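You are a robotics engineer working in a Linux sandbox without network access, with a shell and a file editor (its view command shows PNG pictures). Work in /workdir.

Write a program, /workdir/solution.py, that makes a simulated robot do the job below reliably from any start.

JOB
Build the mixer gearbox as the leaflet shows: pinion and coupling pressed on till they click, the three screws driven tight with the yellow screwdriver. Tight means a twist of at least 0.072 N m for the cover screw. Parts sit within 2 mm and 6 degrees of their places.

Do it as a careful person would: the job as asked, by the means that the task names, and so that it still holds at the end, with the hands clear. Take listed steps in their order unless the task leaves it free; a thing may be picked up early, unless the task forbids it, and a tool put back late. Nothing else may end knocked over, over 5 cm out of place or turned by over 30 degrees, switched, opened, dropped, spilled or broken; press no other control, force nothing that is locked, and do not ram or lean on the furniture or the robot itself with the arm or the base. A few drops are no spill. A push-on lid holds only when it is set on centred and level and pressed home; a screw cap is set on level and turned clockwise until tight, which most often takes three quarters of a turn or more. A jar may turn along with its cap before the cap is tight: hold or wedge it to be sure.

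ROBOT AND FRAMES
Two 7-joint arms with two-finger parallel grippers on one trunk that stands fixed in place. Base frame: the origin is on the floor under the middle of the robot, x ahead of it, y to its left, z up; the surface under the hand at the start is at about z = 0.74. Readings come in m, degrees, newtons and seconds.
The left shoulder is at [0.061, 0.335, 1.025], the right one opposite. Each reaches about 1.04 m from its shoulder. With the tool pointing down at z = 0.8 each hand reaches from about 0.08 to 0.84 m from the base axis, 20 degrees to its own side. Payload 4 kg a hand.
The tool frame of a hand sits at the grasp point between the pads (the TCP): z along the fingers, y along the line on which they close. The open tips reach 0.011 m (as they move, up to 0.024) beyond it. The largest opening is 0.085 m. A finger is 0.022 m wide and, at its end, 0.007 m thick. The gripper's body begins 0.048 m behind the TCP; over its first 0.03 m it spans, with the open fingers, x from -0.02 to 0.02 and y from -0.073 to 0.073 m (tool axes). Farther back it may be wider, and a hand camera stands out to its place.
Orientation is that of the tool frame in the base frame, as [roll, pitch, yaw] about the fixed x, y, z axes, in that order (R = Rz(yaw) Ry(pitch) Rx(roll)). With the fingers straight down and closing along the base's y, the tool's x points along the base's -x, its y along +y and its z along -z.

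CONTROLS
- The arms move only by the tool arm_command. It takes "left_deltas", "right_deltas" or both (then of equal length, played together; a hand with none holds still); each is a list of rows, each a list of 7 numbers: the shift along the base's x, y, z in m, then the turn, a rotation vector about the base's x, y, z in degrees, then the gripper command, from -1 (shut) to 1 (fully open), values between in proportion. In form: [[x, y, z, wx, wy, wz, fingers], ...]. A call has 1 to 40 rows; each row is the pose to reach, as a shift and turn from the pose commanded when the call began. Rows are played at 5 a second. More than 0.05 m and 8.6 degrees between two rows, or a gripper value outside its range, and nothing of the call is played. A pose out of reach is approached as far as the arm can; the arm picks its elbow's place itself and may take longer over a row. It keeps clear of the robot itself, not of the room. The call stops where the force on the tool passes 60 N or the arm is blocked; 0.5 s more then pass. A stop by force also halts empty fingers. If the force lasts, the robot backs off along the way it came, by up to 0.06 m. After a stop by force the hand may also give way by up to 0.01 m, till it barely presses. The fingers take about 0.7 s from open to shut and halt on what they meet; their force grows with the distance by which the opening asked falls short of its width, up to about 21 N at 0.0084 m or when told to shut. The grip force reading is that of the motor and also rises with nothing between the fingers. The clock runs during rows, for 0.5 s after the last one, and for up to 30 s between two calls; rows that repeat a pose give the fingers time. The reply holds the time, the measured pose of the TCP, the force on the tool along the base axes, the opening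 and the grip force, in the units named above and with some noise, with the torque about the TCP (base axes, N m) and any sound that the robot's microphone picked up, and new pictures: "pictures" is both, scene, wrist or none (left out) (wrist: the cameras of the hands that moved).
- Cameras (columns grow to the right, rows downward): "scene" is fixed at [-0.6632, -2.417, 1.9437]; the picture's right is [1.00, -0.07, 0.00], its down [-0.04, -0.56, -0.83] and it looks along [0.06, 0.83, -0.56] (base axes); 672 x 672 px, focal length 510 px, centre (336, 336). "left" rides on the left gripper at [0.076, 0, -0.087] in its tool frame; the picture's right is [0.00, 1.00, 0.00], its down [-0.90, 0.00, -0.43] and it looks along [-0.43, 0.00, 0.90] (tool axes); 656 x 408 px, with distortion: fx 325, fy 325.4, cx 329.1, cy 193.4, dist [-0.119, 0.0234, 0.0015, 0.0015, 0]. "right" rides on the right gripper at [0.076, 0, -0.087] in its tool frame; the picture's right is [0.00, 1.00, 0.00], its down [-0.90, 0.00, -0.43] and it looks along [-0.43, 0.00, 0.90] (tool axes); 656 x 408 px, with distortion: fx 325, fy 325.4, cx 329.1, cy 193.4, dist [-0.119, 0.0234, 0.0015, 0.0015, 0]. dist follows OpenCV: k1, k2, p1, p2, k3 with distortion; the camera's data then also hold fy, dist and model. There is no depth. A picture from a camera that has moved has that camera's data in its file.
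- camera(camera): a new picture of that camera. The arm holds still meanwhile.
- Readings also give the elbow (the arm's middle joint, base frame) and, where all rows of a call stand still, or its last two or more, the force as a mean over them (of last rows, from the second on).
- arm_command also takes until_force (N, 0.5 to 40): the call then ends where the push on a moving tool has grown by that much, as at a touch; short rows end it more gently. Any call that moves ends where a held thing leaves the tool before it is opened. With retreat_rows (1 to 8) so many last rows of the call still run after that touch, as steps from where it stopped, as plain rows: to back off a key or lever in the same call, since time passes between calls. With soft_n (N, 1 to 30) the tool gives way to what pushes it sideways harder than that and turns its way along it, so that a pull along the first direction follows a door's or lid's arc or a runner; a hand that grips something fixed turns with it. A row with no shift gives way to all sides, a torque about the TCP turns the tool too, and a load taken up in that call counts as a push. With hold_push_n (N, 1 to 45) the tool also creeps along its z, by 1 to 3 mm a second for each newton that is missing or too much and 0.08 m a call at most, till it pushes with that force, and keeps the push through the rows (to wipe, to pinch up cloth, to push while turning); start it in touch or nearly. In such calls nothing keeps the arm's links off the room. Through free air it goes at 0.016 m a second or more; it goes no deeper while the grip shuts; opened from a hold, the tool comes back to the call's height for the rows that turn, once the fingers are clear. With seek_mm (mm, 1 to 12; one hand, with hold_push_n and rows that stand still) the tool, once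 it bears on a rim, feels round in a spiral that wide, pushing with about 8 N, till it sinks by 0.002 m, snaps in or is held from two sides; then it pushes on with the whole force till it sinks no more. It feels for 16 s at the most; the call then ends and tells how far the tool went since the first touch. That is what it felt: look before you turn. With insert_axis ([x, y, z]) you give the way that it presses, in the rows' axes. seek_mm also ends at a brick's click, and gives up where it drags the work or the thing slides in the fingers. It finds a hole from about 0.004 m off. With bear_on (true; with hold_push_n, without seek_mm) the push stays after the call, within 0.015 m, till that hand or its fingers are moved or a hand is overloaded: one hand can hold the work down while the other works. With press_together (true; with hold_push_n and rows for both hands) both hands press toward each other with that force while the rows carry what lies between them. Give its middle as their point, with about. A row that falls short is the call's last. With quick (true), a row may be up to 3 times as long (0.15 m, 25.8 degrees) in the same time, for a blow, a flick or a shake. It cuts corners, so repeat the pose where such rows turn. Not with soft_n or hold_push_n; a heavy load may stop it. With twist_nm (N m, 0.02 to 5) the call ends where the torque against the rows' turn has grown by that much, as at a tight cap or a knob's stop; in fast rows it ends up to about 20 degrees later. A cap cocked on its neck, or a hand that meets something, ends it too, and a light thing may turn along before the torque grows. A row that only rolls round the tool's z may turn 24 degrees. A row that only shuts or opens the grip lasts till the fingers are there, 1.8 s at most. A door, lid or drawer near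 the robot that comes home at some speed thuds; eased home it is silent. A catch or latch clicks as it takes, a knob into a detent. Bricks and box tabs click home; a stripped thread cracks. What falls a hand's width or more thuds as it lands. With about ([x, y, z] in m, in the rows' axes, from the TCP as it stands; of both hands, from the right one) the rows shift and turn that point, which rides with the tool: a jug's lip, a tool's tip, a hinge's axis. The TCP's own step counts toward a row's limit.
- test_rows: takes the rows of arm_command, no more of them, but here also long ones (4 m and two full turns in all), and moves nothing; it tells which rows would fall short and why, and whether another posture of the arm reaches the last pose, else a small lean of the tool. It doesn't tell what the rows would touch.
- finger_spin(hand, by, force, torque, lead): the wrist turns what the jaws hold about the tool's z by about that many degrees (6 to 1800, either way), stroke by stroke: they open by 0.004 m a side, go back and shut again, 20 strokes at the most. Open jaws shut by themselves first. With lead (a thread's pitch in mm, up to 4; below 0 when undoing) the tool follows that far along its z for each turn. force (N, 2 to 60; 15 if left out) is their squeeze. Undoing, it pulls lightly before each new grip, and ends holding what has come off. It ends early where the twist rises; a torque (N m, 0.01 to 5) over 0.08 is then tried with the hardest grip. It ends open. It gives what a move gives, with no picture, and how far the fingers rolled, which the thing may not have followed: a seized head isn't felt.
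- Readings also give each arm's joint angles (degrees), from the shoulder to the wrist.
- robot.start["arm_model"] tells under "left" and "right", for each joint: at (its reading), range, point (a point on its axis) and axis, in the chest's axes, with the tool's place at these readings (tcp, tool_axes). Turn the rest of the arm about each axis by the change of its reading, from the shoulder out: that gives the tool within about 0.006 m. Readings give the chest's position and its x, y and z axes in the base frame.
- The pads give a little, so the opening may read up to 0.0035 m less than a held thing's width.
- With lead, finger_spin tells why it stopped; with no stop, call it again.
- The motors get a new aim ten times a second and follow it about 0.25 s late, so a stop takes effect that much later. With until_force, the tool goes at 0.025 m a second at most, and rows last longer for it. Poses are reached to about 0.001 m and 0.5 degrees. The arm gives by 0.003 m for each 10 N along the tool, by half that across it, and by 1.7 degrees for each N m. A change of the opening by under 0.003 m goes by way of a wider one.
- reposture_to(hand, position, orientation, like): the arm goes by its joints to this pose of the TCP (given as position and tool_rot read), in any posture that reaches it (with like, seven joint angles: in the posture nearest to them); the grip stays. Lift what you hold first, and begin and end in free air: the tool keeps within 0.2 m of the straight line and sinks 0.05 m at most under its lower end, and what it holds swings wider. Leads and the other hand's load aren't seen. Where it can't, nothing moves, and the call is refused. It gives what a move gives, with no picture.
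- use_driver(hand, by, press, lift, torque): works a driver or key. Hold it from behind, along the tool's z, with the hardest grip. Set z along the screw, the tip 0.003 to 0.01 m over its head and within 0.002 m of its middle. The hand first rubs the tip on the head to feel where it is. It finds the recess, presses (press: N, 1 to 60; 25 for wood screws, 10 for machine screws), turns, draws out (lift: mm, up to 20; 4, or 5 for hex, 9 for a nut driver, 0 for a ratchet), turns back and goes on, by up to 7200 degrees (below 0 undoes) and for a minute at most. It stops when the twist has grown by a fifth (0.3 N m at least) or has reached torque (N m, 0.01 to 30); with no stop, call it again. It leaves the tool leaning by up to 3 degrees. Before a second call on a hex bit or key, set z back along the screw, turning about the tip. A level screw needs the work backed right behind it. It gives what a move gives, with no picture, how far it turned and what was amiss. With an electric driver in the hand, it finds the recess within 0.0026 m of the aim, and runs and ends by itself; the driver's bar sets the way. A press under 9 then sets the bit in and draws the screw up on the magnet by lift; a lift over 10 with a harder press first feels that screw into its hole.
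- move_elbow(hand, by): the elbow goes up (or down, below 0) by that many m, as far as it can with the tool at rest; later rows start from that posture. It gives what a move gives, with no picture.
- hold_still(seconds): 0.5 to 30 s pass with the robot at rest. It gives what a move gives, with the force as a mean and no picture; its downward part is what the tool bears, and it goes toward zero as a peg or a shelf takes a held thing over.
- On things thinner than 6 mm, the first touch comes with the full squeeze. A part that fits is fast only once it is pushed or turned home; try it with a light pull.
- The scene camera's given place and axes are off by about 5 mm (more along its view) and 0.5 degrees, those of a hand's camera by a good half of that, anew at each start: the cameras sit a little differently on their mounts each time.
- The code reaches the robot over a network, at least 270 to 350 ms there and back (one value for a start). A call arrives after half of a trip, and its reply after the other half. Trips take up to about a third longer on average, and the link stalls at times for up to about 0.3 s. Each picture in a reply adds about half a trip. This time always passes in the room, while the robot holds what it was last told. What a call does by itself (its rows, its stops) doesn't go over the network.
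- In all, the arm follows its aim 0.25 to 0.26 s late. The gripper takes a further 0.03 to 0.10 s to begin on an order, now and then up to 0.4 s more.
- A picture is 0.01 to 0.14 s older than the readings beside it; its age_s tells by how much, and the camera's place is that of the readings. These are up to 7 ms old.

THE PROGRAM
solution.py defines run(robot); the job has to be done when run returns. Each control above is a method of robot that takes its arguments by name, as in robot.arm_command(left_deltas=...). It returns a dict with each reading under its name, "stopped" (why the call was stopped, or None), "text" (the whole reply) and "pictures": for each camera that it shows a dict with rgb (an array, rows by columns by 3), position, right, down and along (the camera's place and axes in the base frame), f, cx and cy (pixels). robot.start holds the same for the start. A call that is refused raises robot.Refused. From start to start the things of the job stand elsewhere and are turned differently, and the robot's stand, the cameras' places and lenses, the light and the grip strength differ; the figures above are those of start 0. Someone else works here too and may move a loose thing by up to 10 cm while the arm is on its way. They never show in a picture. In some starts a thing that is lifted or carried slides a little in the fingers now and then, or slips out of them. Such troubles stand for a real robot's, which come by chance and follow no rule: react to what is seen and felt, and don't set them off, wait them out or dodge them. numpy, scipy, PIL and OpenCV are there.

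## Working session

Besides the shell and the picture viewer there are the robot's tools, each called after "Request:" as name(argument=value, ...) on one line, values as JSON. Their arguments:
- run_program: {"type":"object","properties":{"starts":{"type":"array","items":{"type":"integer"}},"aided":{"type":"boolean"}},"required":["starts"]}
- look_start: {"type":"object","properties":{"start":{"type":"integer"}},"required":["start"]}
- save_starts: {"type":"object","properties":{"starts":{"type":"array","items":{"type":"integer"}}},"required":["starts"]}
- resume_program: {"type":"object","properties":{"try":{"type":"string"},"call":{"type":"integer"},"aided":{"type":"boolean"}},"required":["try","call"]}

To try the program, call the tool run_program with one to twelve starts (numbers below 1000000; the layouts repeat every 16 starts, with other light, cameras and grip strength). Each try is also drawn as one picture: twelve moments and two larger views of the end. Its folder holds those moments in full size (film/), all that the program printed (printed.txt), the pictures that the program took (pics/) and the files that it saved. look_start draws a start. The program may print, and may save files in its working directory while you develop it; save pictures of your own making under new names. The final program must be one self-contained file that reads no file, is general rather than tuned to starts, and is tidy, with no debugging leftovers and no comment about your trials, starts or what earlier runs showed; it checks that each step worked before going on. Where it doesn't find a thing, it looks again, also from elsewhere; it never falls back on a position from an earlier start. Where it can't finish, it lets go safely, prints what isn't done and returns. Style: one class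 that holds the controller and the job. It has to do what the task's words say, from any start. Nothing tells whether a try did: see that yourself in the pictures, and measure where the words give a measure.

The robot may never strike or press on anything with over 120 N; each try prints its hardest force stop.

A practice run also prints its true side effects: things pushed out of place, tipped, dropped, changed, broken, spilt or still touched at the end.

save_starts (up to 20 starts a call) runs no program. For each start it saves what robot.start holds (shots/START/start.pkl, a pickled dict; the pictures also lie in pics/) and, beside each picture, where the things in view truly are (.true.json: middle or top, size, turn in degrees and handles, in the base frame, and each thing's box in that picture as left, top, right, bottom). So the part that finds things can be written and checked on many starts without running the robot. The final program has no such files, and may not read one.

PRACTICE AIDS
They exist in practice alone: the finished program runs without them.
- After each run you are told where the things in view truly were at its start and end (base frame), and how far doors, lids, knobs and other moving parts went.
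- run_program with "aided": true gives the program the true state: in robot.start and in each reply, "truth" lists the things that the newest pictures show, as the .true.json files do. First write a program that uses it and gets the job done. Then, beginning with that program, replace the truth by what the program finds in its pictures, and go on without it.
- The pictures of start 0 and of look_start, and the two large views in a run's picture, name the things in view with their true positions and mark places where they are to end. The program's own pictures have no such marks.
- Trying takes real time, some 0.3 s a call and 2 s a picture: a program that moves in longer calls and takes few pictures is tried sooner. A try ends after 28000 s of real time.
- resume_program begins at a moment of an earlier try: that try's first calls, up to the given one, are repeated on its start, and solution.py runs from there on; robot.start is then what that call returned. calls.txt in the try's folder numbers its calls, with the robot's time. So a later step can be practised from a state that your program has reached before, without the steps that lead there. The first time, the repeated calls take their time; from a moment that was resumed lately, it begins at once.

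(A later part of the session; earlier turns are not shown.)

```bash
cd /workdir; grep -n -B3 -A6 'not back' runs/024_start11/log.txt | cut -c1-200; cat runs/024_start11/printed.txt; ls runs/024_start11 | grep -E 'v_(14[6-9]|15[5-9]|16)'; grep -l 'not back' runs/02[34]_start*/printed.txt
```

```text
294-     #1056 t2406 arm_command r {'until_force': 1.5} [ 510.8 -252.3  776.4] F [-0.2, -0.6, 0.8] T [0.02, 0.02, -0.02] w0.0 q [  31   66   -9   79 -131  -85   24] stopped in row 10 (right hand): the
295-   set down r79/56(0, True) [ 510.3 -251.5  778.2]
296-     #1061 t2425 reposture_to r {} [ 519.9 -269.7 1030.3] F [-0.5, 0.6, 0.5] T [0.0, -0.01, -0.02] w85.4 q [-12  25 -30  81  13  77 -18]  []
297:  !! tighten #1064 v147: the screwdriver is not back at its place
298-stock pling(-141,23)13 river(-156,-122)t86_14
299-     #1073 t2473 reposture_to r {} [ 494.3 -107.3  969.8] F [-0.6, -0.2, 0.1] T [0.03, 0.01, -0.02] w73.1 q [  42   50   -4   59 -150 -104   40]  []
300-   seen v156 screwdriver m0.46 e10.1 err [-0.3 -1.3 -2.7] tilt 86/0
301-   grasp r59/56(0, True) w 35.4/33.0 open 53 held [ 75.3  -0.  149.6] plan [ 75.5  -0.  148.8] q [  47   62    0   53 -146 -110   38]
302-     #1084 t2496 reposture_to r {} [ 510.3 -252.3  973. ] F [0.0, 0.1, -0.3] T [0.09, 0.03, 0.01] w35.4 q [  37   43   -2   84 -135  -92   42]  []
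303-     #1087 t2502 arm_command r {'until_force': 1.5} [ 510.2 -250.7  780. ] F [-0.5, 0.3, 0.4] T [-0.03, 0.02, 0.04] w35.4 q [  38   63   -1   85 -133  -77   27] stopped in row 9 (right hand): the 
304-   set down r85/56(0, True) [ 510.3 -251.5  779.7]
305-     #1092 t2523 reposture_to r {} [ 519.9 -269.7 1030. ] F [0.1, -0.7, -0.4] T [0.0, 0.01, 0.01] w84.7 q [-12  25 -30  81  13  77 -18]  []
306:  !! tighten #1095 v157: the screwdriver is not back at its place
307-stock pling(-141,23)13 river(-127,-265)t86_13
308-     #1104 t2568 reposture_to r {} [ 510.6 -249.1  967.1] F [0.2, -0.3, -0.5] T [0.03, -0.01, 0.01] w66.7 q [  36   45   -2   80 -136  -95   41]  []
309-   seen v166 screwdriver m0.51 e11.7 err [-0.1 -2.2 -2.7] tilt 86/0
310-   grasp r81/56(0, True) w 33.3/33.0 open 47 held [ 75.8  -0.  147.7] plan [ 76.8  -0.  147.9] q [  36   50   -1   82 -136  -90   36]
311-     #1115 t2592 reposture_to r {} [ 510.9 -251.4  971.6] F [-0.7, -0.2, -1.7] T [0.08, -0.01, 0.0] w33.3 q [  36   46   -1   78 -137  -97   42]  []
312-     #1118 t2598 arm_command r {'until_force': 1.5} [ 509.9 -252.   777.8] F [-0.5, 0.1, 0.4] T [0.01, 0.02, 0.01] w33.3 q [  36   65   -1   80 -136  -81   27] stopped in row 10 (right hand): the 
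Trouble: the bearing does not go onto its seat.
Trouble: the screwdriver is not back at its place.
Trouble: the screwdriver is not back at its place.
The gearbox is built.
v_146_drive-take_aim.pkl
v_147_tighten-look_at.pkl
v_148_fetch-survey.pkl
v_149_fetch-survey.pkl
v_155_fetch-survey.pkl
v_156_fetch-relocate.pkl
v_157_tighten-look_at.pkl
v_158_fetch-survey.pkl
v_159_fetch-survey.pkl
v_160_fetch-survey.pkl
v_161_fetch-survey.pkl
v_162_fetch-survey.pkl
v_163_fetch-survey.pkl
v_164_fetch-survey.pkl
v_165_fetch-survey.pkl
v_166_fetch-relocate.pkl
v_167_tighten-look_at.pkl
v_168_fetch-relocate.pkl
v_169_fetch-relocate.pkl
runs/024_start11/printed.txt
```

```bash
cd /workdir; grep -h -E '!!' runs/02[1-4]_start*/log.txt | sed -E 's/#[0-9]+ v[0-9]+//; s/row [0-9]+//' | cut -c1-130 | sort | uniq -c | sort -rn; grep -B2 -A3 -E 'left the tool|not in the fingers' runs/02[1-4]_start*/log.txt | grep -v '^--' | cut -c1-220 | sed 's/runs.//; s/.log.txt//' | head -70
```

```text
     30   !! recover : arm_command was refused:  steps farther than a row can; nothing moved
     28   !! fetch : there is no way to grip the screwdriver
     18   !! set_down : the arm cannot change its posture
     12   !! take_aim : the screwdriver has shifted in the fingers
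     11   !! drive : the bit does not find the recess
     10   !! fetch : there is no way to grip the coupling
     10   !! drive : a screw does not get tight
      9   !! gauge_bit : the arm cannot change its posture
      8   !! fetch : there is no way to grip the screw
      7   !! fetch : the white gear was not found
      6   !! relocate : the screw is not where it was seen
      6   !! grasp : the move was stopped: stopped in  (right hand): the held thing left the tool; the commanded pose is now the measured 
      5   !! fetch : there is no way to grip the white gear
      2   !! tighten : the screwdriver is not back at its place
      2   !! relocate : the white gear is not where it was seen
      2   !! mount : the white gear is not mounted
      2   !! mount : the screw is not mounted
      2   !! insert : the screw does not go onto its seat
      2   !! insert : the cover does not go onto its seat
      2   !! insert : the arm cannot change its posture
      2   !! grasp : the screw is not in the fingers as it should be
      2   !! gauge_bit : the screwdriver has shifted in the fingers
      1   !! take_aim : the screwdriver is not in the fingers as it should be
      1   !! stroke : the screwdriver has shifted in the fingers
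      1   !! set_down : the arm cannot change its posture: it found no way there; nothing moved
      1   !! relocate : the pinion is not where it was seen
      1   !! relocate : the long bush is not where it was seen
      1   !! relocate : the black gear is not where it was seen
      1   !! recover : the move was stopped: stopped in  (right hand): the held thing left the tool; the commanded pose is now the measure
      1   !! insert : the move was stopped: stopped in  (left hand): the held thing left the tool; the commanded pose is now the measured 
      1   !! insert : the bearing does not go onto its seat
      1   !! grasp : the screwdriver is not in the fingers as it should be
      1   !! grasp : the pinion is not in the fingers as it should be
      1   !! grasp : the move was stopped: stopped in  (left hand): the held thing left the tool; the commanded pose is now the measured o
      1   !! grasp : the fingers met something beside the screw
      1   !! grasp : the fingers did not close on the white gear
      1   !! grasp : the fingers did not close on the pinion
      1   !! grasp : the fingers did not close on the long bush
      1   !! fetch : there is no way to grip the short bush
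021_start13-stock cov(29,-245)33 scr(-130,-266)t86 13 blu(-34,196)15 bla(-99,335)18 bea(-184,19)20 pin(125,89)9 lon(-35,326)10 sho(53,326)8 cou(-183,-104)15 scr(-88,-293)7 scr(96,64)6 scr(106,-78)6
021_start13-   seen v17 pinion m0.44 e5.5 err [-0.3 -1.1  0.2] tilt 0/0
021_start13:  !! grasp #31 v17: the pinion is not in the fingers as it should be
021_start13-stock cov(29,-245)33 scr(-130,-266)t86 12 blu(-34,196)17 bla(-99,335)19 bea(-184,19)19 pin(40,132)9 lon(-35,326)10 sho(53,326)7 cou(-182,-104)15 scr(-87,-293)7 scr(96,64)6 scr(106,-78)6 scr(1,-33
021_start13-   seen v26 pinion m0.44 e5.6 err [ 0.2 -0.5  0.2] tilt 0/0
021_start13-   grasp l248/0 w 12.8/12.0 open 26 held [-0.5 -0.  35.3] plan [ 0.  -0.  34.3] q [ 22  54 -17  47  14  81 -74]
022_start2-MOUNTED cover t582 rt700 #216
022_start2-   seen v42 screw m0.60 e5.7 err [-0.2  0.2 -0.3] tilt 0/0
022_start2:  !! grasp #225 v42: the screw is not in the fingers as it should be
022_start2-   seen v43 screw m0.59 e5.7 err [-0.2  0.2 -0.3] tilt 0/0
022_start2-   grasp l220/5 w 9.1/8.2 open 22 held [-1.8 -0.  36.4] plan [-1.3 -0.  36.6] q [ 31  45 -21  65  20  69 -53]
022_start2-     #243 t653 arm_command l {'hold_push_n': 3, 'seek_mm': 3} [687.7  25.4 877.6] F [1.0, 0.4, 0.7] T [0.0, 0.0, -0.01] w9.0 q [ 19  61 -23  40  22  76 -15] stopped in row 5 (left hand): it sank a
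022_start3-MOUNTED bearing t462 rt538 #182
022_start3-   seen v47 cover m0.74 e27.6 err [ 0.9 -1.  -0.5] tilt 0/0
022_start3:     #190 t479 arm_command r {} [ 702.5 -346.5  913.4] F [-0.2, 0.6, 0.3] T [0.01, -0.05, -0.01] w0.0 q [-3 53 -3 48  3 79 64] stopped in row 7 (right hand): the held thing left the tool; the comm
022_start3:  !! grasp #190 v47: the move was stopped: stopped in row 7 (right hand): the held thing left the tool; the commanded pose is now the measured one
022_start3-stock scr(-129,-266)t86 14 cou(105,-23)14 scr(-179,35)6 scr(107,18)6 scr(-180,7)5 cov(66,-243)31
022_start3-   seen v56 cover m0.73 e27.1 err [ 0.5 -0.7 -0.4] tilt 0/0
022_start3-   grasp r244/0 w 39.0/39.0 open 53 held [-0.3 -0.  28.8] plan [-0.  -0.  28.4] q [ 2 53  9 47 -7 80 68]
022_start7-   set down r132/-7 [466.4 110.8 754.3]
022_start7-   seen v24 blue gear m0.53 e10.7 err [-0.8  0.1  0.5] tilt 0/0
022_start7:     #99 t256 arm_command r {} [466.1 111.3 910.6] F [1.1, -0.3, 0.0] T [0.03, -0.02, 0.03] w0.0 q [ 56  44  14  68  -6  66 -44] stopped in row 7 (right hand): the held thing left the tool; the co
022_start7:  !! grasp #99 v24: the move was stopped: stopped in row 7 (right hand): the held thing left the tool; the commanded pose is now the measured one
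022_start7-stock cov(34,-230)35 scr(-130,-266)t86 15 bla(113,170)18 bea(-182,-103)21 lon(100,-177)11 sho(-14,199)10 cou(107,-127)15 scr(-92,-259)8 scr(-50,-112)6 scr(-214,-65)6 blu(-121,5)15
022_start7-   seen v33 blue gear m0.50 e9.7 err [-0.2 -0.4  0.5] tilt 0/0
022_start7-   grasp l209/0 w 46.6/47.6 open 62 held [-0.1 -0.  27.9] plan [ 0.  -0.  27.4] q [  4  35 -39  93  25  61 -51]
022_start7-MOUNTED screw t711 rt798 #287
022_start7-   seen v57 screw m0.52 e4.9 err [-0.7  0.5 -0.1] tilt 0/0
022_start7:  !! grasp #294 v57: the screw is not in the fingers as it should be
022_start7-stock scr(-130,-266)t86 15 cou(107,-127)15 scr(-202,-123)t78 7 scr(4,-193)t88 4
022_start7-  !! fetch #300 v65: there is no way to grip the screw
022_start7-  !! fetch #302 v65: there is no way to grip the screw
023_start10-     #292 t771 reposture_to r {} [ 360.7 -150.2  967.2] F [0.7, 0.8, 0.4] T [-0.03, -0.02, 0.0] w67.3 q [  54   43   -2   86 -151 -102   26]  []
023_start10-   seen v48 screwdriver m0.45 e9.9 err [ 0.4 -2.1 -2.9] tilt 86/0
023_start10:     #299 t784 arm_command r {} [ 360.1 -152.7  910.3] F [-0.1, 0.0, -0.1] T [0.0, 0.02, -0.02] w0.0 q [  54   48   -3   88 -151  -95   22] stopped in row 7 (right hand): the held thing left the 
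023_start10:  !! grasp #299 v48: the move was stopped: stopped in row 7 (right hand): the held thing left the tool; the commanded pose is now the measured one
023_start10-     #303 t802 reposture_to r {} [ 520.2 -270.6 1030. ] F [-0.6, -0.5, -0.4] T [-0.02, -0.02, 0.03] w85.1 q [-12  25 -29  81  12  77 -18]  []
023_start10-stock river(-107,-265)t86_13 pling(-78,-250)14
023_start10-  !! fetch #307 v56: there is no way to grip the screwdriver
023_start14-     #448 t1258 reposture_to r {} [ 559.9 -200.6  966.8] F [0.1, 0.6, -0.4] T [0.0, -0.01, 0.01] w67.2 q [  36   55   -3   58 -136 -105   47]  []
023_start14-   seen v95 screwdriver m0.46 e10.2 err [-1.  -2.9 -2.9] tilt 86/0
023_start14:     #455 t1271 arm_command r {} [ 562.9 -202.9  910.9] F [-0.3, -0.2, 0.5] T [0.03, 0.0, 0.02] w0.0 q [  36   60   -3   60 -136 -100   43] stopped in row 7 (right hand): the held thing left the 
023_start14:  !! grasp #455 v95: the move was stopped: stopped in row 7 (right hand): the held thing left the tool; the commanded pose is now the measured one
023_start14-     #459 t1288 reposture_to r {} [ 519.7 -270.  1029.8] F [0.8, 0.5, -0.9] T [0.0, -0.01, -0.02] w85.2 q [-12  25 -30  81  13  77 -18]  []
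023_start14-stock pling(-184,76)13 river(-131,-265)t86_15
023_start14-     #466 t1326 reposture_to r {} [ 558.3 -199.3  967.2] F [0.0, 0.2, -0.4] T [0.02, -0.05, -0.01] w67.2 q [  37   55   -1   59 -137 -104   48]  []
023_start4-   studied v37 screw at [-199.6  -82. ] was e5.1 t83: m0.52 e8.3 err [-1.  -0.1  1.1] tilt 75/80 
023_start4-   seen v38 screw m0.42 e3.9 err [-2.1  0.3  1.1] tilt 75/80
023_start4:     #232 t623 arm_command l {} [372.7 -84.8 772.5] F [0.3, 0.4, 0.5] T [-0.04, -0.02, 0.0] w0.1 q [ 26  59 -51  89  52  58  83] stopped in row 3 (left hand): the held thing left the tool; the com
023_start4:  !! grasp #232 v38: the move was stopped: stopped in row 3 (left hand): the held thing left the tool; the commanded pose is now the measured one
023_start4-stock river(-130,-266)t86_15 pling(-224,50)t89_9 screw(124,-152)5 screw(-199,-81)t75_4
023_start4-   seen v47 screw m0.57 e5.5 err [-1.5 -0.2 -0.6] tilt 0/0
023_start4-   grasp r204/0 w 9.0/8.2 open 22 held [-0.9 -0.  35.6] plan [ 0.  -0.  35.7] q [13 59 -7 34  6 87 23]
023_start8-stock river(-130,-266)t86_17 pling(-36,119)13 screw(94,-70)6 screw(-169,-87)5 screw(-188,-11)5 cover(22,-195)t4_34
023_start8-   seen v67 cover m0.76 e28.7 err [ 0.6 -0.9 -0.6] tilt 4/5
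023_start8:     #311 t892 arm_command r {} [ 512.1 -246.   918.3] F [-0.8, -0.4, 0.4] T [-0.02, -0.02, -0.03] w0.0 q [ 26  28  24  96 -13  58  35] stopped in row 7 (right hand): the held thing left the tool;
023_start8:  !! grasp #311 v67: the move was stopped: stopped in row 7 (right hand): the held thing left the tool; the commanded pose is now the measured one
023_start8-stock river(-130,-266)t86_17 pling(-36,119)13 screw(94,-70)6 screw(-169,-87)5 screw(-188,-11)5 cover(24,-198)t4_34
023_start8-   seen v76 cover m0.76 e28.7 err [ 1.2 -0.3 -0.7] tilt 4/5
023_start8-   grasp r202/0 w 39.4/39.0 open 53 held [ 1.4 -0.  28.4] plan [ 0.4 -0.  28.4] q [ 26  29  25  96 -14  58  36]
024_start0-   seen v39 screwdriver m0.45 e10.1 err [-0.9 -2.  -2.9] tilt 86/0
024_start0-   grasp r73/56(0, True) w 32.6/33.0 open 47 held [ 76.2   0.  147.8] plan [ 76.8   0.  147.9] q [  39   54   -2   72 -139  -97   37]
024_start0:     #298 t776 reposture_to r {} [ 566.3 -120.3 1136.7] F [-0.4, 1.2, -1.6] T [-0.09, 0.02, -0.03] w0.1 q [ -17   44  -72   53 -157  -92   55] stopped (right hand): the held thing left the tool; t
024_start0-     #302 t785 arm_command r {'hold_push_n': 3} [ 639.5   50.6 1016.7] F [-0.2, 0.1, -0.3] T [0.0, 0.01, 0.02] w0.1 q [   2   57  -65   50 -149  -71   42]  []
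024_start0-  !! gauge_bit #303 v40: the screwdriver has shifted in the fingers
024_start0-     #307 t801 reposture_to r {} [ 520.4 -269.9 1030. ] F [-0.6, 0.1, 0.4] T [0.04, -0.01, -0.03] w85.2 q [-12  25 -30  81  12  77 -18]  []
024_start10-   seen v29 bearing m0.87 e17.7 err [ 0.4 -0.5  0.4] tilt 0/0
024_start10-   grasp l101/0 w 27.2/27.9 open 42 held [ 0.3 -0.  28.4] plan [ 0.  -0.  26.7] q [-12  35 -52  99  30  61  50]
024_start10:     #168 t474 arm_command l {} [489.4   5.2 916.8] F [1.0, 0.0, -0.6] T [0.0, 0.02, -0.02] w0.1 q [ 14  45 -44  77  31  71  30] stopped in row 8 (left hand): the held thing left the tool; the co
024_start10:  !! insert #168 v29: the move was stopped: stopped in row 8 (left hand): the held thing left the tool; the commanded pose is now the measured one
```

```bash
cd /workdir; cat src/e_find.py
```

```text
# ---------------------------------------------------------------- finding things

def covers(thing, points, margin):
    """Which of the points lie over or under the thing."""
    hull = cv2.convexHull(thing.placed(thing.shape.corners)[:, :2].astype(np.float32))[:, 0]
    normals = unit((np.roll(hull, -1, axis=0) - hull) @ [[0, -1], [1, 0]])
    return (points[..., :2] @ normals.T < (hull * normals).sum(1) + margin).all(-1)


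def credible(thing, share=1.0):
    return thing is not None and thing.match > 0.3 * share and thing.evidence > 3.3 * share


def sighted(thing, view, reach, blockers=()):
    """The thing where the picture shows it, no farther than about reach from where it is thought to be."""
    return refine(slide(thing, [view], level_shifts(reach, 0.75 * MM), blockers), [view], blockers)


def best_views(views, point, count):
    return sorted((view for view in views if view.sees(point)), key=lambda view: np.linalg.norm(view.place - point))[:count]


def unhidden(view, pixels, things):
    """Which of the pixels show neither the fingers nor one of these things."""
    clear = view.clear.copy()
    for thing in things:
        for outline, low, high in thing.shape.prisms:
            corners = thing.placed([(*xy, z) for xy in outline for z in (low, high)])
            cv2.fillConvexPoly(clear, cv2.convexHull(np.clip(view.project(corners), -2000, 2000).astype(np.int32)), 0)
    return lookup(cv2.erode(clear, np.ones((7, 7))), pixels) > 0.99


def specks(tones, line):
    """How much each place differs from its surroundings along a line, so that edges of that direction don't count."""
    smooth, line = cv2.GaussianBlur(tones, (0, 0), 1.0), np.ones(line)
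    return (cv2.morphologyEx(smooth, cv2.MORPH_CLOSE, line) - cv2.morphologyEx(smooth, cv2.MORPH_OPEN, line)) @ [1, 2, 1]


class Bench:
    """The board and the table, with the search for what lies on them."""
    TO_LEAFLET = 0.02

    def __init__(self, board, views):
        self.board, self.top = board, board.foot[2] + BOARD.height
        self.half = BOARD.corners[:, :2].max(0)
        corners = board.placed(BOARD.corners)
        self.edges = list(zip(corners, np.roll(corners, 2, axis=0)))
        for view in views:
            view.overlook(self.edges)
        ahead = -self.half[0] - np.arange(0.02, 0.15, MM)
        strip = board.placed(np.stack(np.broadcast_arrays(ahead[:, None], np.linspace(-0.35, 0.35, 50), 0.0), -1))
        light = sum(view.sees(strip) * np.sign(lookup(view.tones[..., 0], view.project(strip)) - 0.15) for view in views)
        self.table_edge = ahead[np.argmax(np.r_[light.sum(1)[:-1], -1] < 0)]

    def on_board(self, points, margin=0.0):
        return (np.abs(self.board.local(points)[..., :2]) < self.half + margin).all(-1)

    def on_table(self, points, margin=0.0):
        """Which points are over the table, between its front edge and the leaflet."""
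        ahead = self.board.local(points)[..., 0]
        return (ahead > self.table_edge - margin) & (ahead < self.half[0] + self.TO_LEAFLET + margin)

    def ground(self, points, margin=0.0):
        return self.top - BOARD.height * ~self.on_board(points, margin) - 0.03 * ~self.on_table(points, margin)

    def area(self, height, step):
        """A grid over the board and the table round it, at this height above them."""
        grid = level_grid(self.board.foot, bearing(self.board.axes[:, 0]), self.half + (0.06, 0.08), step)
        grid[..., 2] = self.top - BOARD.height * ~self.on_board(grid) + height
        return grid

    def spots(self, shape, views, taken, count):
        """The places whose colour and size suit the shape best, leaving out those of the things that are taken."""
        size = min(shape.radius, 0.035)
        step = max(size / 6, 1 * MM)
        grid = self.area(min(0.75 * shape.height, 0.02), step)
        total, weights = np.zeros((2, *grid.shape[:2]), np.float32)
        for view in views:
            pixels, rays = view.project(grid), grid - view.place
            backed = self.on_table(grid + rays * (self.board.foot[2] - grid[..., 2:]) / rays[..., 2:], -2 * MM)
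            clear = unhidden(view, pixels, taken)
            if shape is SCREW:
                white = cv2.dilate(cv2.blur(lookup(view.colour('white'), pixels), (3, 3)), np.ones((9, 9)))
                tones = lookup(view.tones, pixels)
                at_ends = abs(self.board.local(grid)[..., 1]) > self.half[1] - 0.015
                patch = np.minimum(np.where(at_ends, specks(tones, (19, 1)), specks(tones, (1, 19))), 0.3) * ramp(white, 0.6, 0.3)
                clear &= backed
            else:
                patch = lookup(view.colour(shape.colour), pixels) * np.where(backed, 1, 0.15).astype(np.float32)
            weight = clear * (0.3 / np.linalg.norm(rays, axis=-1)) ** 6
            total, weights = total + weight * patch, weights + weight
        response = cv2.GaussianBlur(total / (weights + 0.05), (0, 0), 0.6 * size / step)
        peaks = (response == maximum_filter(response, round(3 * size / step))) & (response > 0.04) & self.on_table(grid)
        return [grid[peaks][i] for i in np.argsort(-response[peaks])[:count] if response[peaks][i] > 0.4 * response.max()]

    def gap(self, thing, margin=0.0):
        corners = thing.placed(thing.shape.corners)
        return (corners[:, 2] - self.ground(corners, margin)).min()

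    def bears(self, thing):
        """Whether the thing rests on the board or the table, neither floating nor sunk in."""
        return self.gap(thing, 3 * MM) < 4 * MM and self.gap(thing, -3 * MM) > -4 * MM and self.on_table(thing.middle, 5 * MM)

    def grounded(self, thing, views, blockers):
        """The leaning or lying thing fitted anew so that it touches the ground."""
        for _ in range(2):
            gap = self.gap(thing, -3 * MM)
            if abs(gap) < 4 * MM:
                thing = refine(replace(thing.moved(-gap * UP), slack=(0.1 * MM, 2)), views, blockers, 1.5 * MM)
        return thing

    def locate(self, shape, spot, views, blockers=()):
        """The pose near the spot, upright, leaning or lying, in which the shape explains the pictures best."""
        if shape in (COVER, DRIVER):
            return (self.locate_cover if shape is COVER else self.locate_driver)(spot, views, blockers)
        reach = 8 * MM + 0.3 * shape.radius
        shifts = level_shifts(reach, max(1.2 * MM, 2 * shape.grain))
        levels = {self.top - BOARD.height * (not on) for on in self.on_board(spot + level_shifts(reach, reach))}
        spins = range(0, 120, 20) if shape.flats else [0]
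        upright = [Thing(shape, np.array([*spot[:2], z]), turn(UP, spin)) for z in levels for spin in spins]
        fallen = []
        for tilt in shape.tilts:
            for heading in range(0, 360, 30):
                axes = turn(UP, heading) @ turn([0, 1, 0], tilt) @ turn(UP, 60)
                thing = Thing(shape, spot - axes[:, 2] * shape.height / 2, axes, (2 * MM, 8))
                lowest = thing.placed(shape.corners)[:, 2].min()
                fallen += [thing.moved(UP * (z - lowest)) for z in levels]
        fits = []
        for guesses, favour in ((upright, 1.08), (fallen, 1.0)):
            for guess in strongest((slide(guess, views, shifts, blockers) for guess in guesses), 4):
                fit = refine(guess, views, blockers)
                if guesses is fallen:
                    fit = self.grounded(refine(slide(fit, views, shifts / 2, blockers), views, blockers), views, blockers)
                if self.bears(fit) and not any(covers(other, fit.middle, 2 * MM) for other in blockers):
                    fits.append(replace(fit, evidence=fit.evidence * (favour if guesses is upright or fit.tilt > 8 else 0.5)))
        return strongest(fits)

    def locate_cover(self, spot, views, blockers=()):
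        guesses = [Thing(COVER, np.array([*spot[:2], self.top + 0.008]), turn(UP, yaw), (5 * MM, 5)) for yaw in range(0, 360, 5)]
        rough = strongest((slide(guess, views, level_shifts(0.03, 0.003), blockers, 2.5 * MM) for guess in guesses), 2)
        tipped = [slide(guess.moved(0, turn(guess.axes[:, about], angle)), views, level_shifts(0.01, 0.002), blockers, 1.5 * MM)
                  for guess in rough for about, angle in ((0, 0), (0, -8), (0, 8), (1, -6), (1, 6))]
        return strongest(refine(refine(guess, views, blockers, 4 * MM), views, blockers) for guess in strongest(tipped, 4))

    def locate_driver(self, spot, views, blockers=()):
        guesses = [Thing(DRIVER, np.array([*spot[:2], self.top + 0.005]) - along * level(yaw),
                         turn(UP, yaw) @ turn([0, 1, 0], 86.2)) for yaw in range(0, 360, 6) for along in (0.114, 0.19)]
        rough = strongest((slide(guess, views, level_shifts(0.01, 0.0025), blockers, 2 * MM) for guess in guesses), 3)
        return strongest(refine(refine(guess, views, blockers, 5 * MM), views, blockers) for guess in rough)

    def fixture(self, screw, views, blockers):
        """Whether what looks like a screw is a piece of the board: one of its flat screws, or something white."""
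        stud = self.locate(STUD, screw.middle, views, blockers)
        line = screw.placed(np.outer(np.linspace(0.1, 0.9, 6), SCREW.height * UP))
        white = np.mean([lookup(view.colour('white'), view.project(line)) for view in views])
        return white > 0.2 or stud is not None and stud.evidence > 1.3 * screw.evidence

    def find(self, wanted, views, fixed):
        """Those of the wanted shapes that the pictures show; screws are faint, so every likely one is given."""
        found = []
        for kind in KINDS:
            shapes, taken = [shape for shape in kind if shape in wanted], fixed + found
            if not shapes:
                continue
            spots = self.spots(shapes[0], views, taken, 16 if SCREW in kind else len(shapes) + 2)
            fits = [[self.locate(shape, spot, best_views(views, spot, 3), taken) for spot in spots] for shape in shapes]
            if SCREW in kind:
                for fit in strongest((fit for fit in fits[0] if credible(fit, 0.7)), len(spots) + 1):
                    twin = any(covers(other, fit.middle, 2 * MM) for other in found)
                    if not twin and not self.fixture(fit, best_views(views, fit.middle, 3), taken):
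                        found.append(fit)
            else:
                table = np.array([[fit.evidence if fit else 0 for fit in row] for row in fits]).reshape(len(shapes), -1)
                found += filter(credible, (fits[row][column] for row, column in zip(*linear_sum_assignment(-table))))
        return found

    def clutter(self, views, things):
        """The places of the white pegs, rails and holders that are fixed to the board."""
        grid = self.area(0.009, MM)
        total, weights = np.zeros((2, *grid.shape[:2]))
        for view in views:
            pixels = view.project(grid)
            weight = unhidden(view, pixels, things) * (0.3 / np.linalg.norm(grid - view.place, axis=-1)) ** 6
            total, weights = total + weight * lookup(view.colour('white'), pixels), weights + weight
        return grid[(total > 0.3 * weights + 0.02) & self.on_board(grid, -8 * MM)]


def post_holes(case):
    return case.placed(np.insert(POSTS, 2, POST_TOP, axis=1) * MM)


def fit_case(case, views, search, mounts=()):
    """The case fitted to the holes in its posts, or None. The given camera mounts are adjusted along with it."""
    sightings = [(view, index, pixel) for view in views
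                 for index, pixel in find_holes(view, post_holes(case), 2.6 * MM, search).items()]
    sure = np.r_[[search, search, 1 * MM if mounts else 0.05 * MM, 100 * search],
                 np.tile([2.5 * MM, 2.5 * MM, 4 * MM, *np.radians([0.3] * 3)], len(mounts))]

    def trial(values):
        for mount, part in zip(mounts, (values * sure)[4:].reshape(-1, 6)):
            mount[:] = part
        return case.moved((values * sure)[:3], turn(UP, (values * sure)[3]))

    def misses(values):
        holes = post_holes(trial(values))
        return np.array([view.project(holes[index]) - pixel for view, index, pixel in sightings]).reshape(-1, 2)

    values = np.zeros(len(sure))
    for limit in (4, 1.3, 1.3):
        values = least_squares(lambda v: np.r_[misses(v).ravel() / 0.35, v], values, loss='soft_l1', f_scale=2).x
        sightings = [sighting for sighting, miss in zip(sightings, misses(values)) if np.hypot(*miss) < limit]
    enough = len(sightings) >= (18 if mounts else 3) and len({index for _, index, _ in sightings}) == 3
    return replace(trial(values), evidence=len(sightings)) if enough else None
```

```bash
cd /workdir; grep -A6 '#168 v29' runs/024_start10/log.txt | cut -c1-220; grep -A8 '#303 v40' runs/024_start0/log.txt | cut -c1-220; grep -B12 -A1 '#1056' runs/024_start11/log.txt | cut -c1-250; grep -A4 -B6 'bearing does not' runs/024_start11/log.txt | cut -c1-420;  grep -A4 -B7 'cover does not' runs/024_start8/log.txt | cut -c1-420
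```

```text
  !! insert #168 v29: the move was stopped: stopped in row 8 (left hand): the held thing left the tool; the commanded pose is now the measured one
stock cover(74,-312)t5_28 river(-130,-266)t86_15 pling(-83,-249)14 screw(-101,10)8 screw(-132,-2)7 screw(-152,-135)5 aring(119,-25)22
   seen v38 bearing m0.85 e17.2 err [ 1.1 -0.   0.4] tilt 0/0
   grasp r106/0 w 27.3/28.0 open 42 held [ 0.4 -0.  27.5] plan [ 0.  -0.  26.7] q [ 32  55  -1  43   1  82 -73]
     #189 t534 arm_command r {'hold_push_n': 8, 'seek_mm': 3} [489.    4.9 863.9] F [0.9, 0.6, 0.4] T [-0.02, -0.07, 0.0] w27.3 q [  43   42    8   81   -6   59 -124] stopped in row 5 (right hand): it sank and bears agai
   insert r51/0 foot-goal [-1.5 -0.2 -0. ] F [0.9, 0.6, 0.4]
   inspect v39 m0.84 err [1.6 0.3 0.4] tilt 0/0 | case err [1.6 0.3 0.4] tilt 0/0
  !! gauge_bit #303 v40: the screwdriver has shifted in the fingers
     #307 t801 reposture_to r {} [ 520.4 -269.9 1030. ] F [-0.6, 0.1, 0.4] T [0.04, -0.01, -0.03] w85.2 q [-12  25 -30  81  12  77 -18]  []
stock pling(-175,152)13 river(-116,-102)t86_16
     #314 t837 reposture_to l {} [519.6 -36.6 966.7] F [-0.2, 1.0, 0.5] T [-0.01, -0.01, 0.01] w67.4 q [ 13  35  -1 101 105 -55 -53]  []
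   seen v49 screwdriver m0.42 e9.3 err [-0.3 -2.5 -2.9] tilt 86/0
   grasp l132/56(0, True) w 32.9/33.0 open 47 held [ 76.6  -0.  148.4] plan [ 76.8  -0.  147.9] q [ 12  42  -3 103 100 -52 -44]
     #323 t855 arm_command l {} [ 519.8  -38.9 1045.7] F [-0.4, -0.5, -0.8] T [0.02, -0.04, -0.01] w32.9 q [  50   56   34   20  164 -118 -126]  ['left hand out of reach, approached as far as the arm can: row 10 (row 10:
     #324 t856 arm_command l {} [ 519.6  -39.  1048.2] F [-0.2, 0.3, -1.5] T [-0.02, 0.01, -0.01] w32.9 q [  49   56   28   19  170 -118 -128]  ['left hand out of reach, approached as far as the arm can: row 1 (row 1: jo
  ?? refused reposture_to was refused: it found no way there; nothing moved [  49   56   28   19  170 -118 -128] [  10   55  -94   48  -90 -113  -80]
   S v142 over -1.0 rz 852.0 drift [ -6.1  -0.3 -12.1] head m0.46 [-0.1  0.1] sw 67  scr [-0.1 -0.3] 151.0 0.855 0
     #1032 t2350 arm_command r {'hold_push_n': 6, 'twist_nm': 0.1} [ 599.5 -114.4 1004.1] F [1.0, -2.2, 5.2] T [-0.38, -0.04, -0.05] w31.4 q [  14   34  -37   82 -126  -69  -93]  []
   S v143 over -0.8 rz 852.0 drift [ -5.8  -0.1 -12.3] head m0.49 [ 0.1 -0.2] sw 65  scr [-0.  -0.4] 61.0 0.855 0
     #1035 t2357 move_elbow r {} [ 600.9 -122.3 1015.6] F [-0.2, -0.6, -1.1] T [-0.03, 0.0, 0.0] w31.4 q [ -29   62  -96   80 -126  -71   18]  []
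     #1040 t2366 arm_command r {'hold_push_n': 6, 'twist_nm': 0.1} [ 598.9 -120.9 1003.8] F [-0.3, 0.1, 1.2] T [-0.02, -0.08, 0.0] w31.4 q [ -25   41  -76   97 -117  -51  -43] stopped in row 14 (right hand): the torque grew by the amount asked; the c
   S v144 over -1.1 rz 852.0 drift [ -5.7  -0.1 -12.4] head m0.49 [-0.1 -0.2] sw 78 STOP scr [-0.1 -0.5] -29.0 0.855 0
     #1045 t2377 arm_command r {'hold_push_n': 6, 'twist_nm': 0.1} [ 597.4 -121.1 1004.1] F [1.7, 0.4, -1.0] T [-0.01, -0.05, 0.01] w31.4 q [ -22   38  -71   99 -117  -49  -51] stopped in row 15 (right hand): the torque grew by the amount asked; the 
   S v145 over -0.6 rz 852.0 drift [ -4.7  -0.4 -12.9] head m0.49 [-0.1 -0.1] sw 77 STOP scr [-0.1 -0.6] -62.0 0.855 0
     #1050 t2389 arm_command r {'hold_push_n': 6, 'twist_nm': 0.1} [ 595.4 -119.9 1003.7] F [0.2, -0.3, 0.4] T [-0.09, -0.06, -0.02] w31.4 q [ -16   34  -64   99 -117  -49  -62] stopped in row 16 (right hand): the torque grew by the amount asked; the
   S v146 over -0.9 rz 852.0 drift [ -4.2  -0.2 -13.3] head m0.48 [-0.2 -0.1] sw 76 STOP scr [-0.2 -0.7] -70.0 0.855 0
TIGHT t2394 rt3319 #1051
     #1053 t2400 reposture_to r {} [ 497.4 -227.2  941.2] F [0.1, 0.5, 0.4] T [-0.05, 0.0, 0.03] w0.0 q [  29   46  -13   78 -140  -95   35] stopped (right hand): the held thing left the tool; the commanded pose is now the measured one ['stopped (rig
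     #1056 t2406 arm_command r {'until_force': 1.5} [ 510.8 -252.3  776.4] F [-0.2, -0.6, 0.8] T [0.02, 0.02, -0.02] w0.0 q [  31   66   -9   79 -131  -85   24] stopped in row 10 (right hand): the force on the tool changed by as much as was asked; th
   set down r79/56(0, True) [ 510.3 -251.5  778.2]
MOUNTED short bush t476 rt876 #177
   seen v29 bearing m0.80 e15.9 err [0.1 0.8 0.7] tilt 0/0
   grasp r165/0 w 27.5/28.0 open 42 held [-1.  -0.  27.7] plan [ 0.  -0.  26.7] q [ 13  23  -1 104   1  53 -14]
     #192 t525 arm_command r {'hold_push_n': 8, 'seek_mm': 3} [638.9 -95.5 867. ] F [-0.2, -0.6, -0.1] T [-0.02, -0.02, 0.02] w27.0 q [  31   51   20   61  -16   69 -102] stopped in row 5 (right hand): it sank and bears again, or is held from two sides; the commanded pos ['the right tool went since the first touch: [-0.001, 0.0009, 0.0]']
     #198 t552 arm_command r {'hold_push_n': 8, 'seek_mm': 4} [637.5 -97.7 866.7] F [9.0, -3.6, 7.5] T [-0.13, -0.29, -0.02] w26.4 q [  31   51   20   63  -16   67 -103]  ['the right tool went since the first touch: [-0.0025, -0.002, -0.0003]']
     #204 t566 arm_command r {'hold_push_n': 8, 'seek_mm': 5} [639.6 -98.2 866.3] F [-0.1, 1.2, 0.6] T [0.05, -0.02, -0.01] w26.4 q [  30   52   20   60  -17   70 -102] stopped in row 5 (right hand): it sank and bears again, or is held from two sides; the commanded pos ['the right tool went since the first touch: [0.0003, -0.003, -0.0165]']
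  !! insert #206 v29: the bearing does not go onto its seat
     #211 t582 arm_command r {'until_force': 1.5} [ 459.9 -231.   784.2] F [-0.9, -0.7, 0.9] T [0.0, 0.02, -0.01] w26.4 q [ 13  36  -1 113   1  31 -15] stopped in row 9 (right hand): the force on the tool changed by as much as was asked; the commanded  []
   set down r165/0 [ 460.1 -230.2  781.4]
stock cover(56,-256)34 river(-130,-266)t86_15 pling(-141,23)13 screw(-80,-297)7 screw(69,24)6 screw(-197,110)5 aring(-180,-180)19
   seen v38 bearing m0.80 e15.9 err [0.9 1.1 0.7] tilt 0/0
MOUNTED bearing t705 rt1099 #261
   seen v67 cover m0.74 e27.9 err [ 0.7 -0.2 -0.7] tilt 0/0
   grasp r201/0 w 39.0/39.0 open 53 held [-0.7 -0.  28.3] plan [-0.  -0.  28.4] q [ 35  31  36  96 -21  59  41]
     #280 t748 arm_command r {'hold_push_n': 6} [490.2 -51.2 881. ] F [-2.1, -1.6, 5.7] T [0.23, -0.01, 0.0] w39.2 q [ 67  49  64  88 -46  71 -86]  []
     #286 t774 arm_command r {'hold_push_n': 6, 'seek_mm': 3} [488.8 -51.6 880.8] F [6.0, 0.3, 4.3] T [0.08, -0.06, -0.24] w39.2 q [ 67  48  62  90 -44  69 -86]  ['the right tool went since the first touch: [-0.0016, -0.0007, -0.0003]']
     #295 t790 arm_command r {'hold_push_n': 6, 'seek_mm': 4} [490.3 -51.  880.3] F [0.0, -0.8, 1.7] T [0.14, -0.02, -0.03] w38.8 q [ 65  48  60  89 -44  70 -87] stopped in row 5 (right hand): it sank and bears again, or is held from two sides; the commanded pos ['the right tool went since the first touch: [-0.0001, -0.0004, -0.0055]']
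     #303 t819 arm_command r {'hold_push_n': 6, 'seek_mm': 5} [490.7 -50.8 879.5] F [-0.8, 0.2, 3.5] T [-0.04, -0.1, 0.0] w38.8 q [ 65  47  58  89 -43  68 -88]  ['the right tool went since the first touch: [0.0, -0.0003, -0.0014]']
  !! insert #305 v67: the cover does not go onto its seat
     #310 t835 arm_command r {'until_force': 1.5} [ 513.6 -240.1  797. ] F [-0.1, -0.1, -0.3] T [-0.01, 0.04, 0.0] w38.8 q [ 27  40  24 103 -24  42  43] stopped in row 7 (right hand): the force on the tool changed by as much as was asked; the commanded  []
   set down r201/0 [ 512.7 -239.2  792. ]
stock river(-130,-266)t86_18 pling(-36,119)14 screw(94,-69)6 screw(-170,-87)5 screw(-188,-11)5 cover(23,-190)34
   seen v76 cover m0.75 e28.3 err [ 0.7 -0.1 -0.9] tilt 0/0
```

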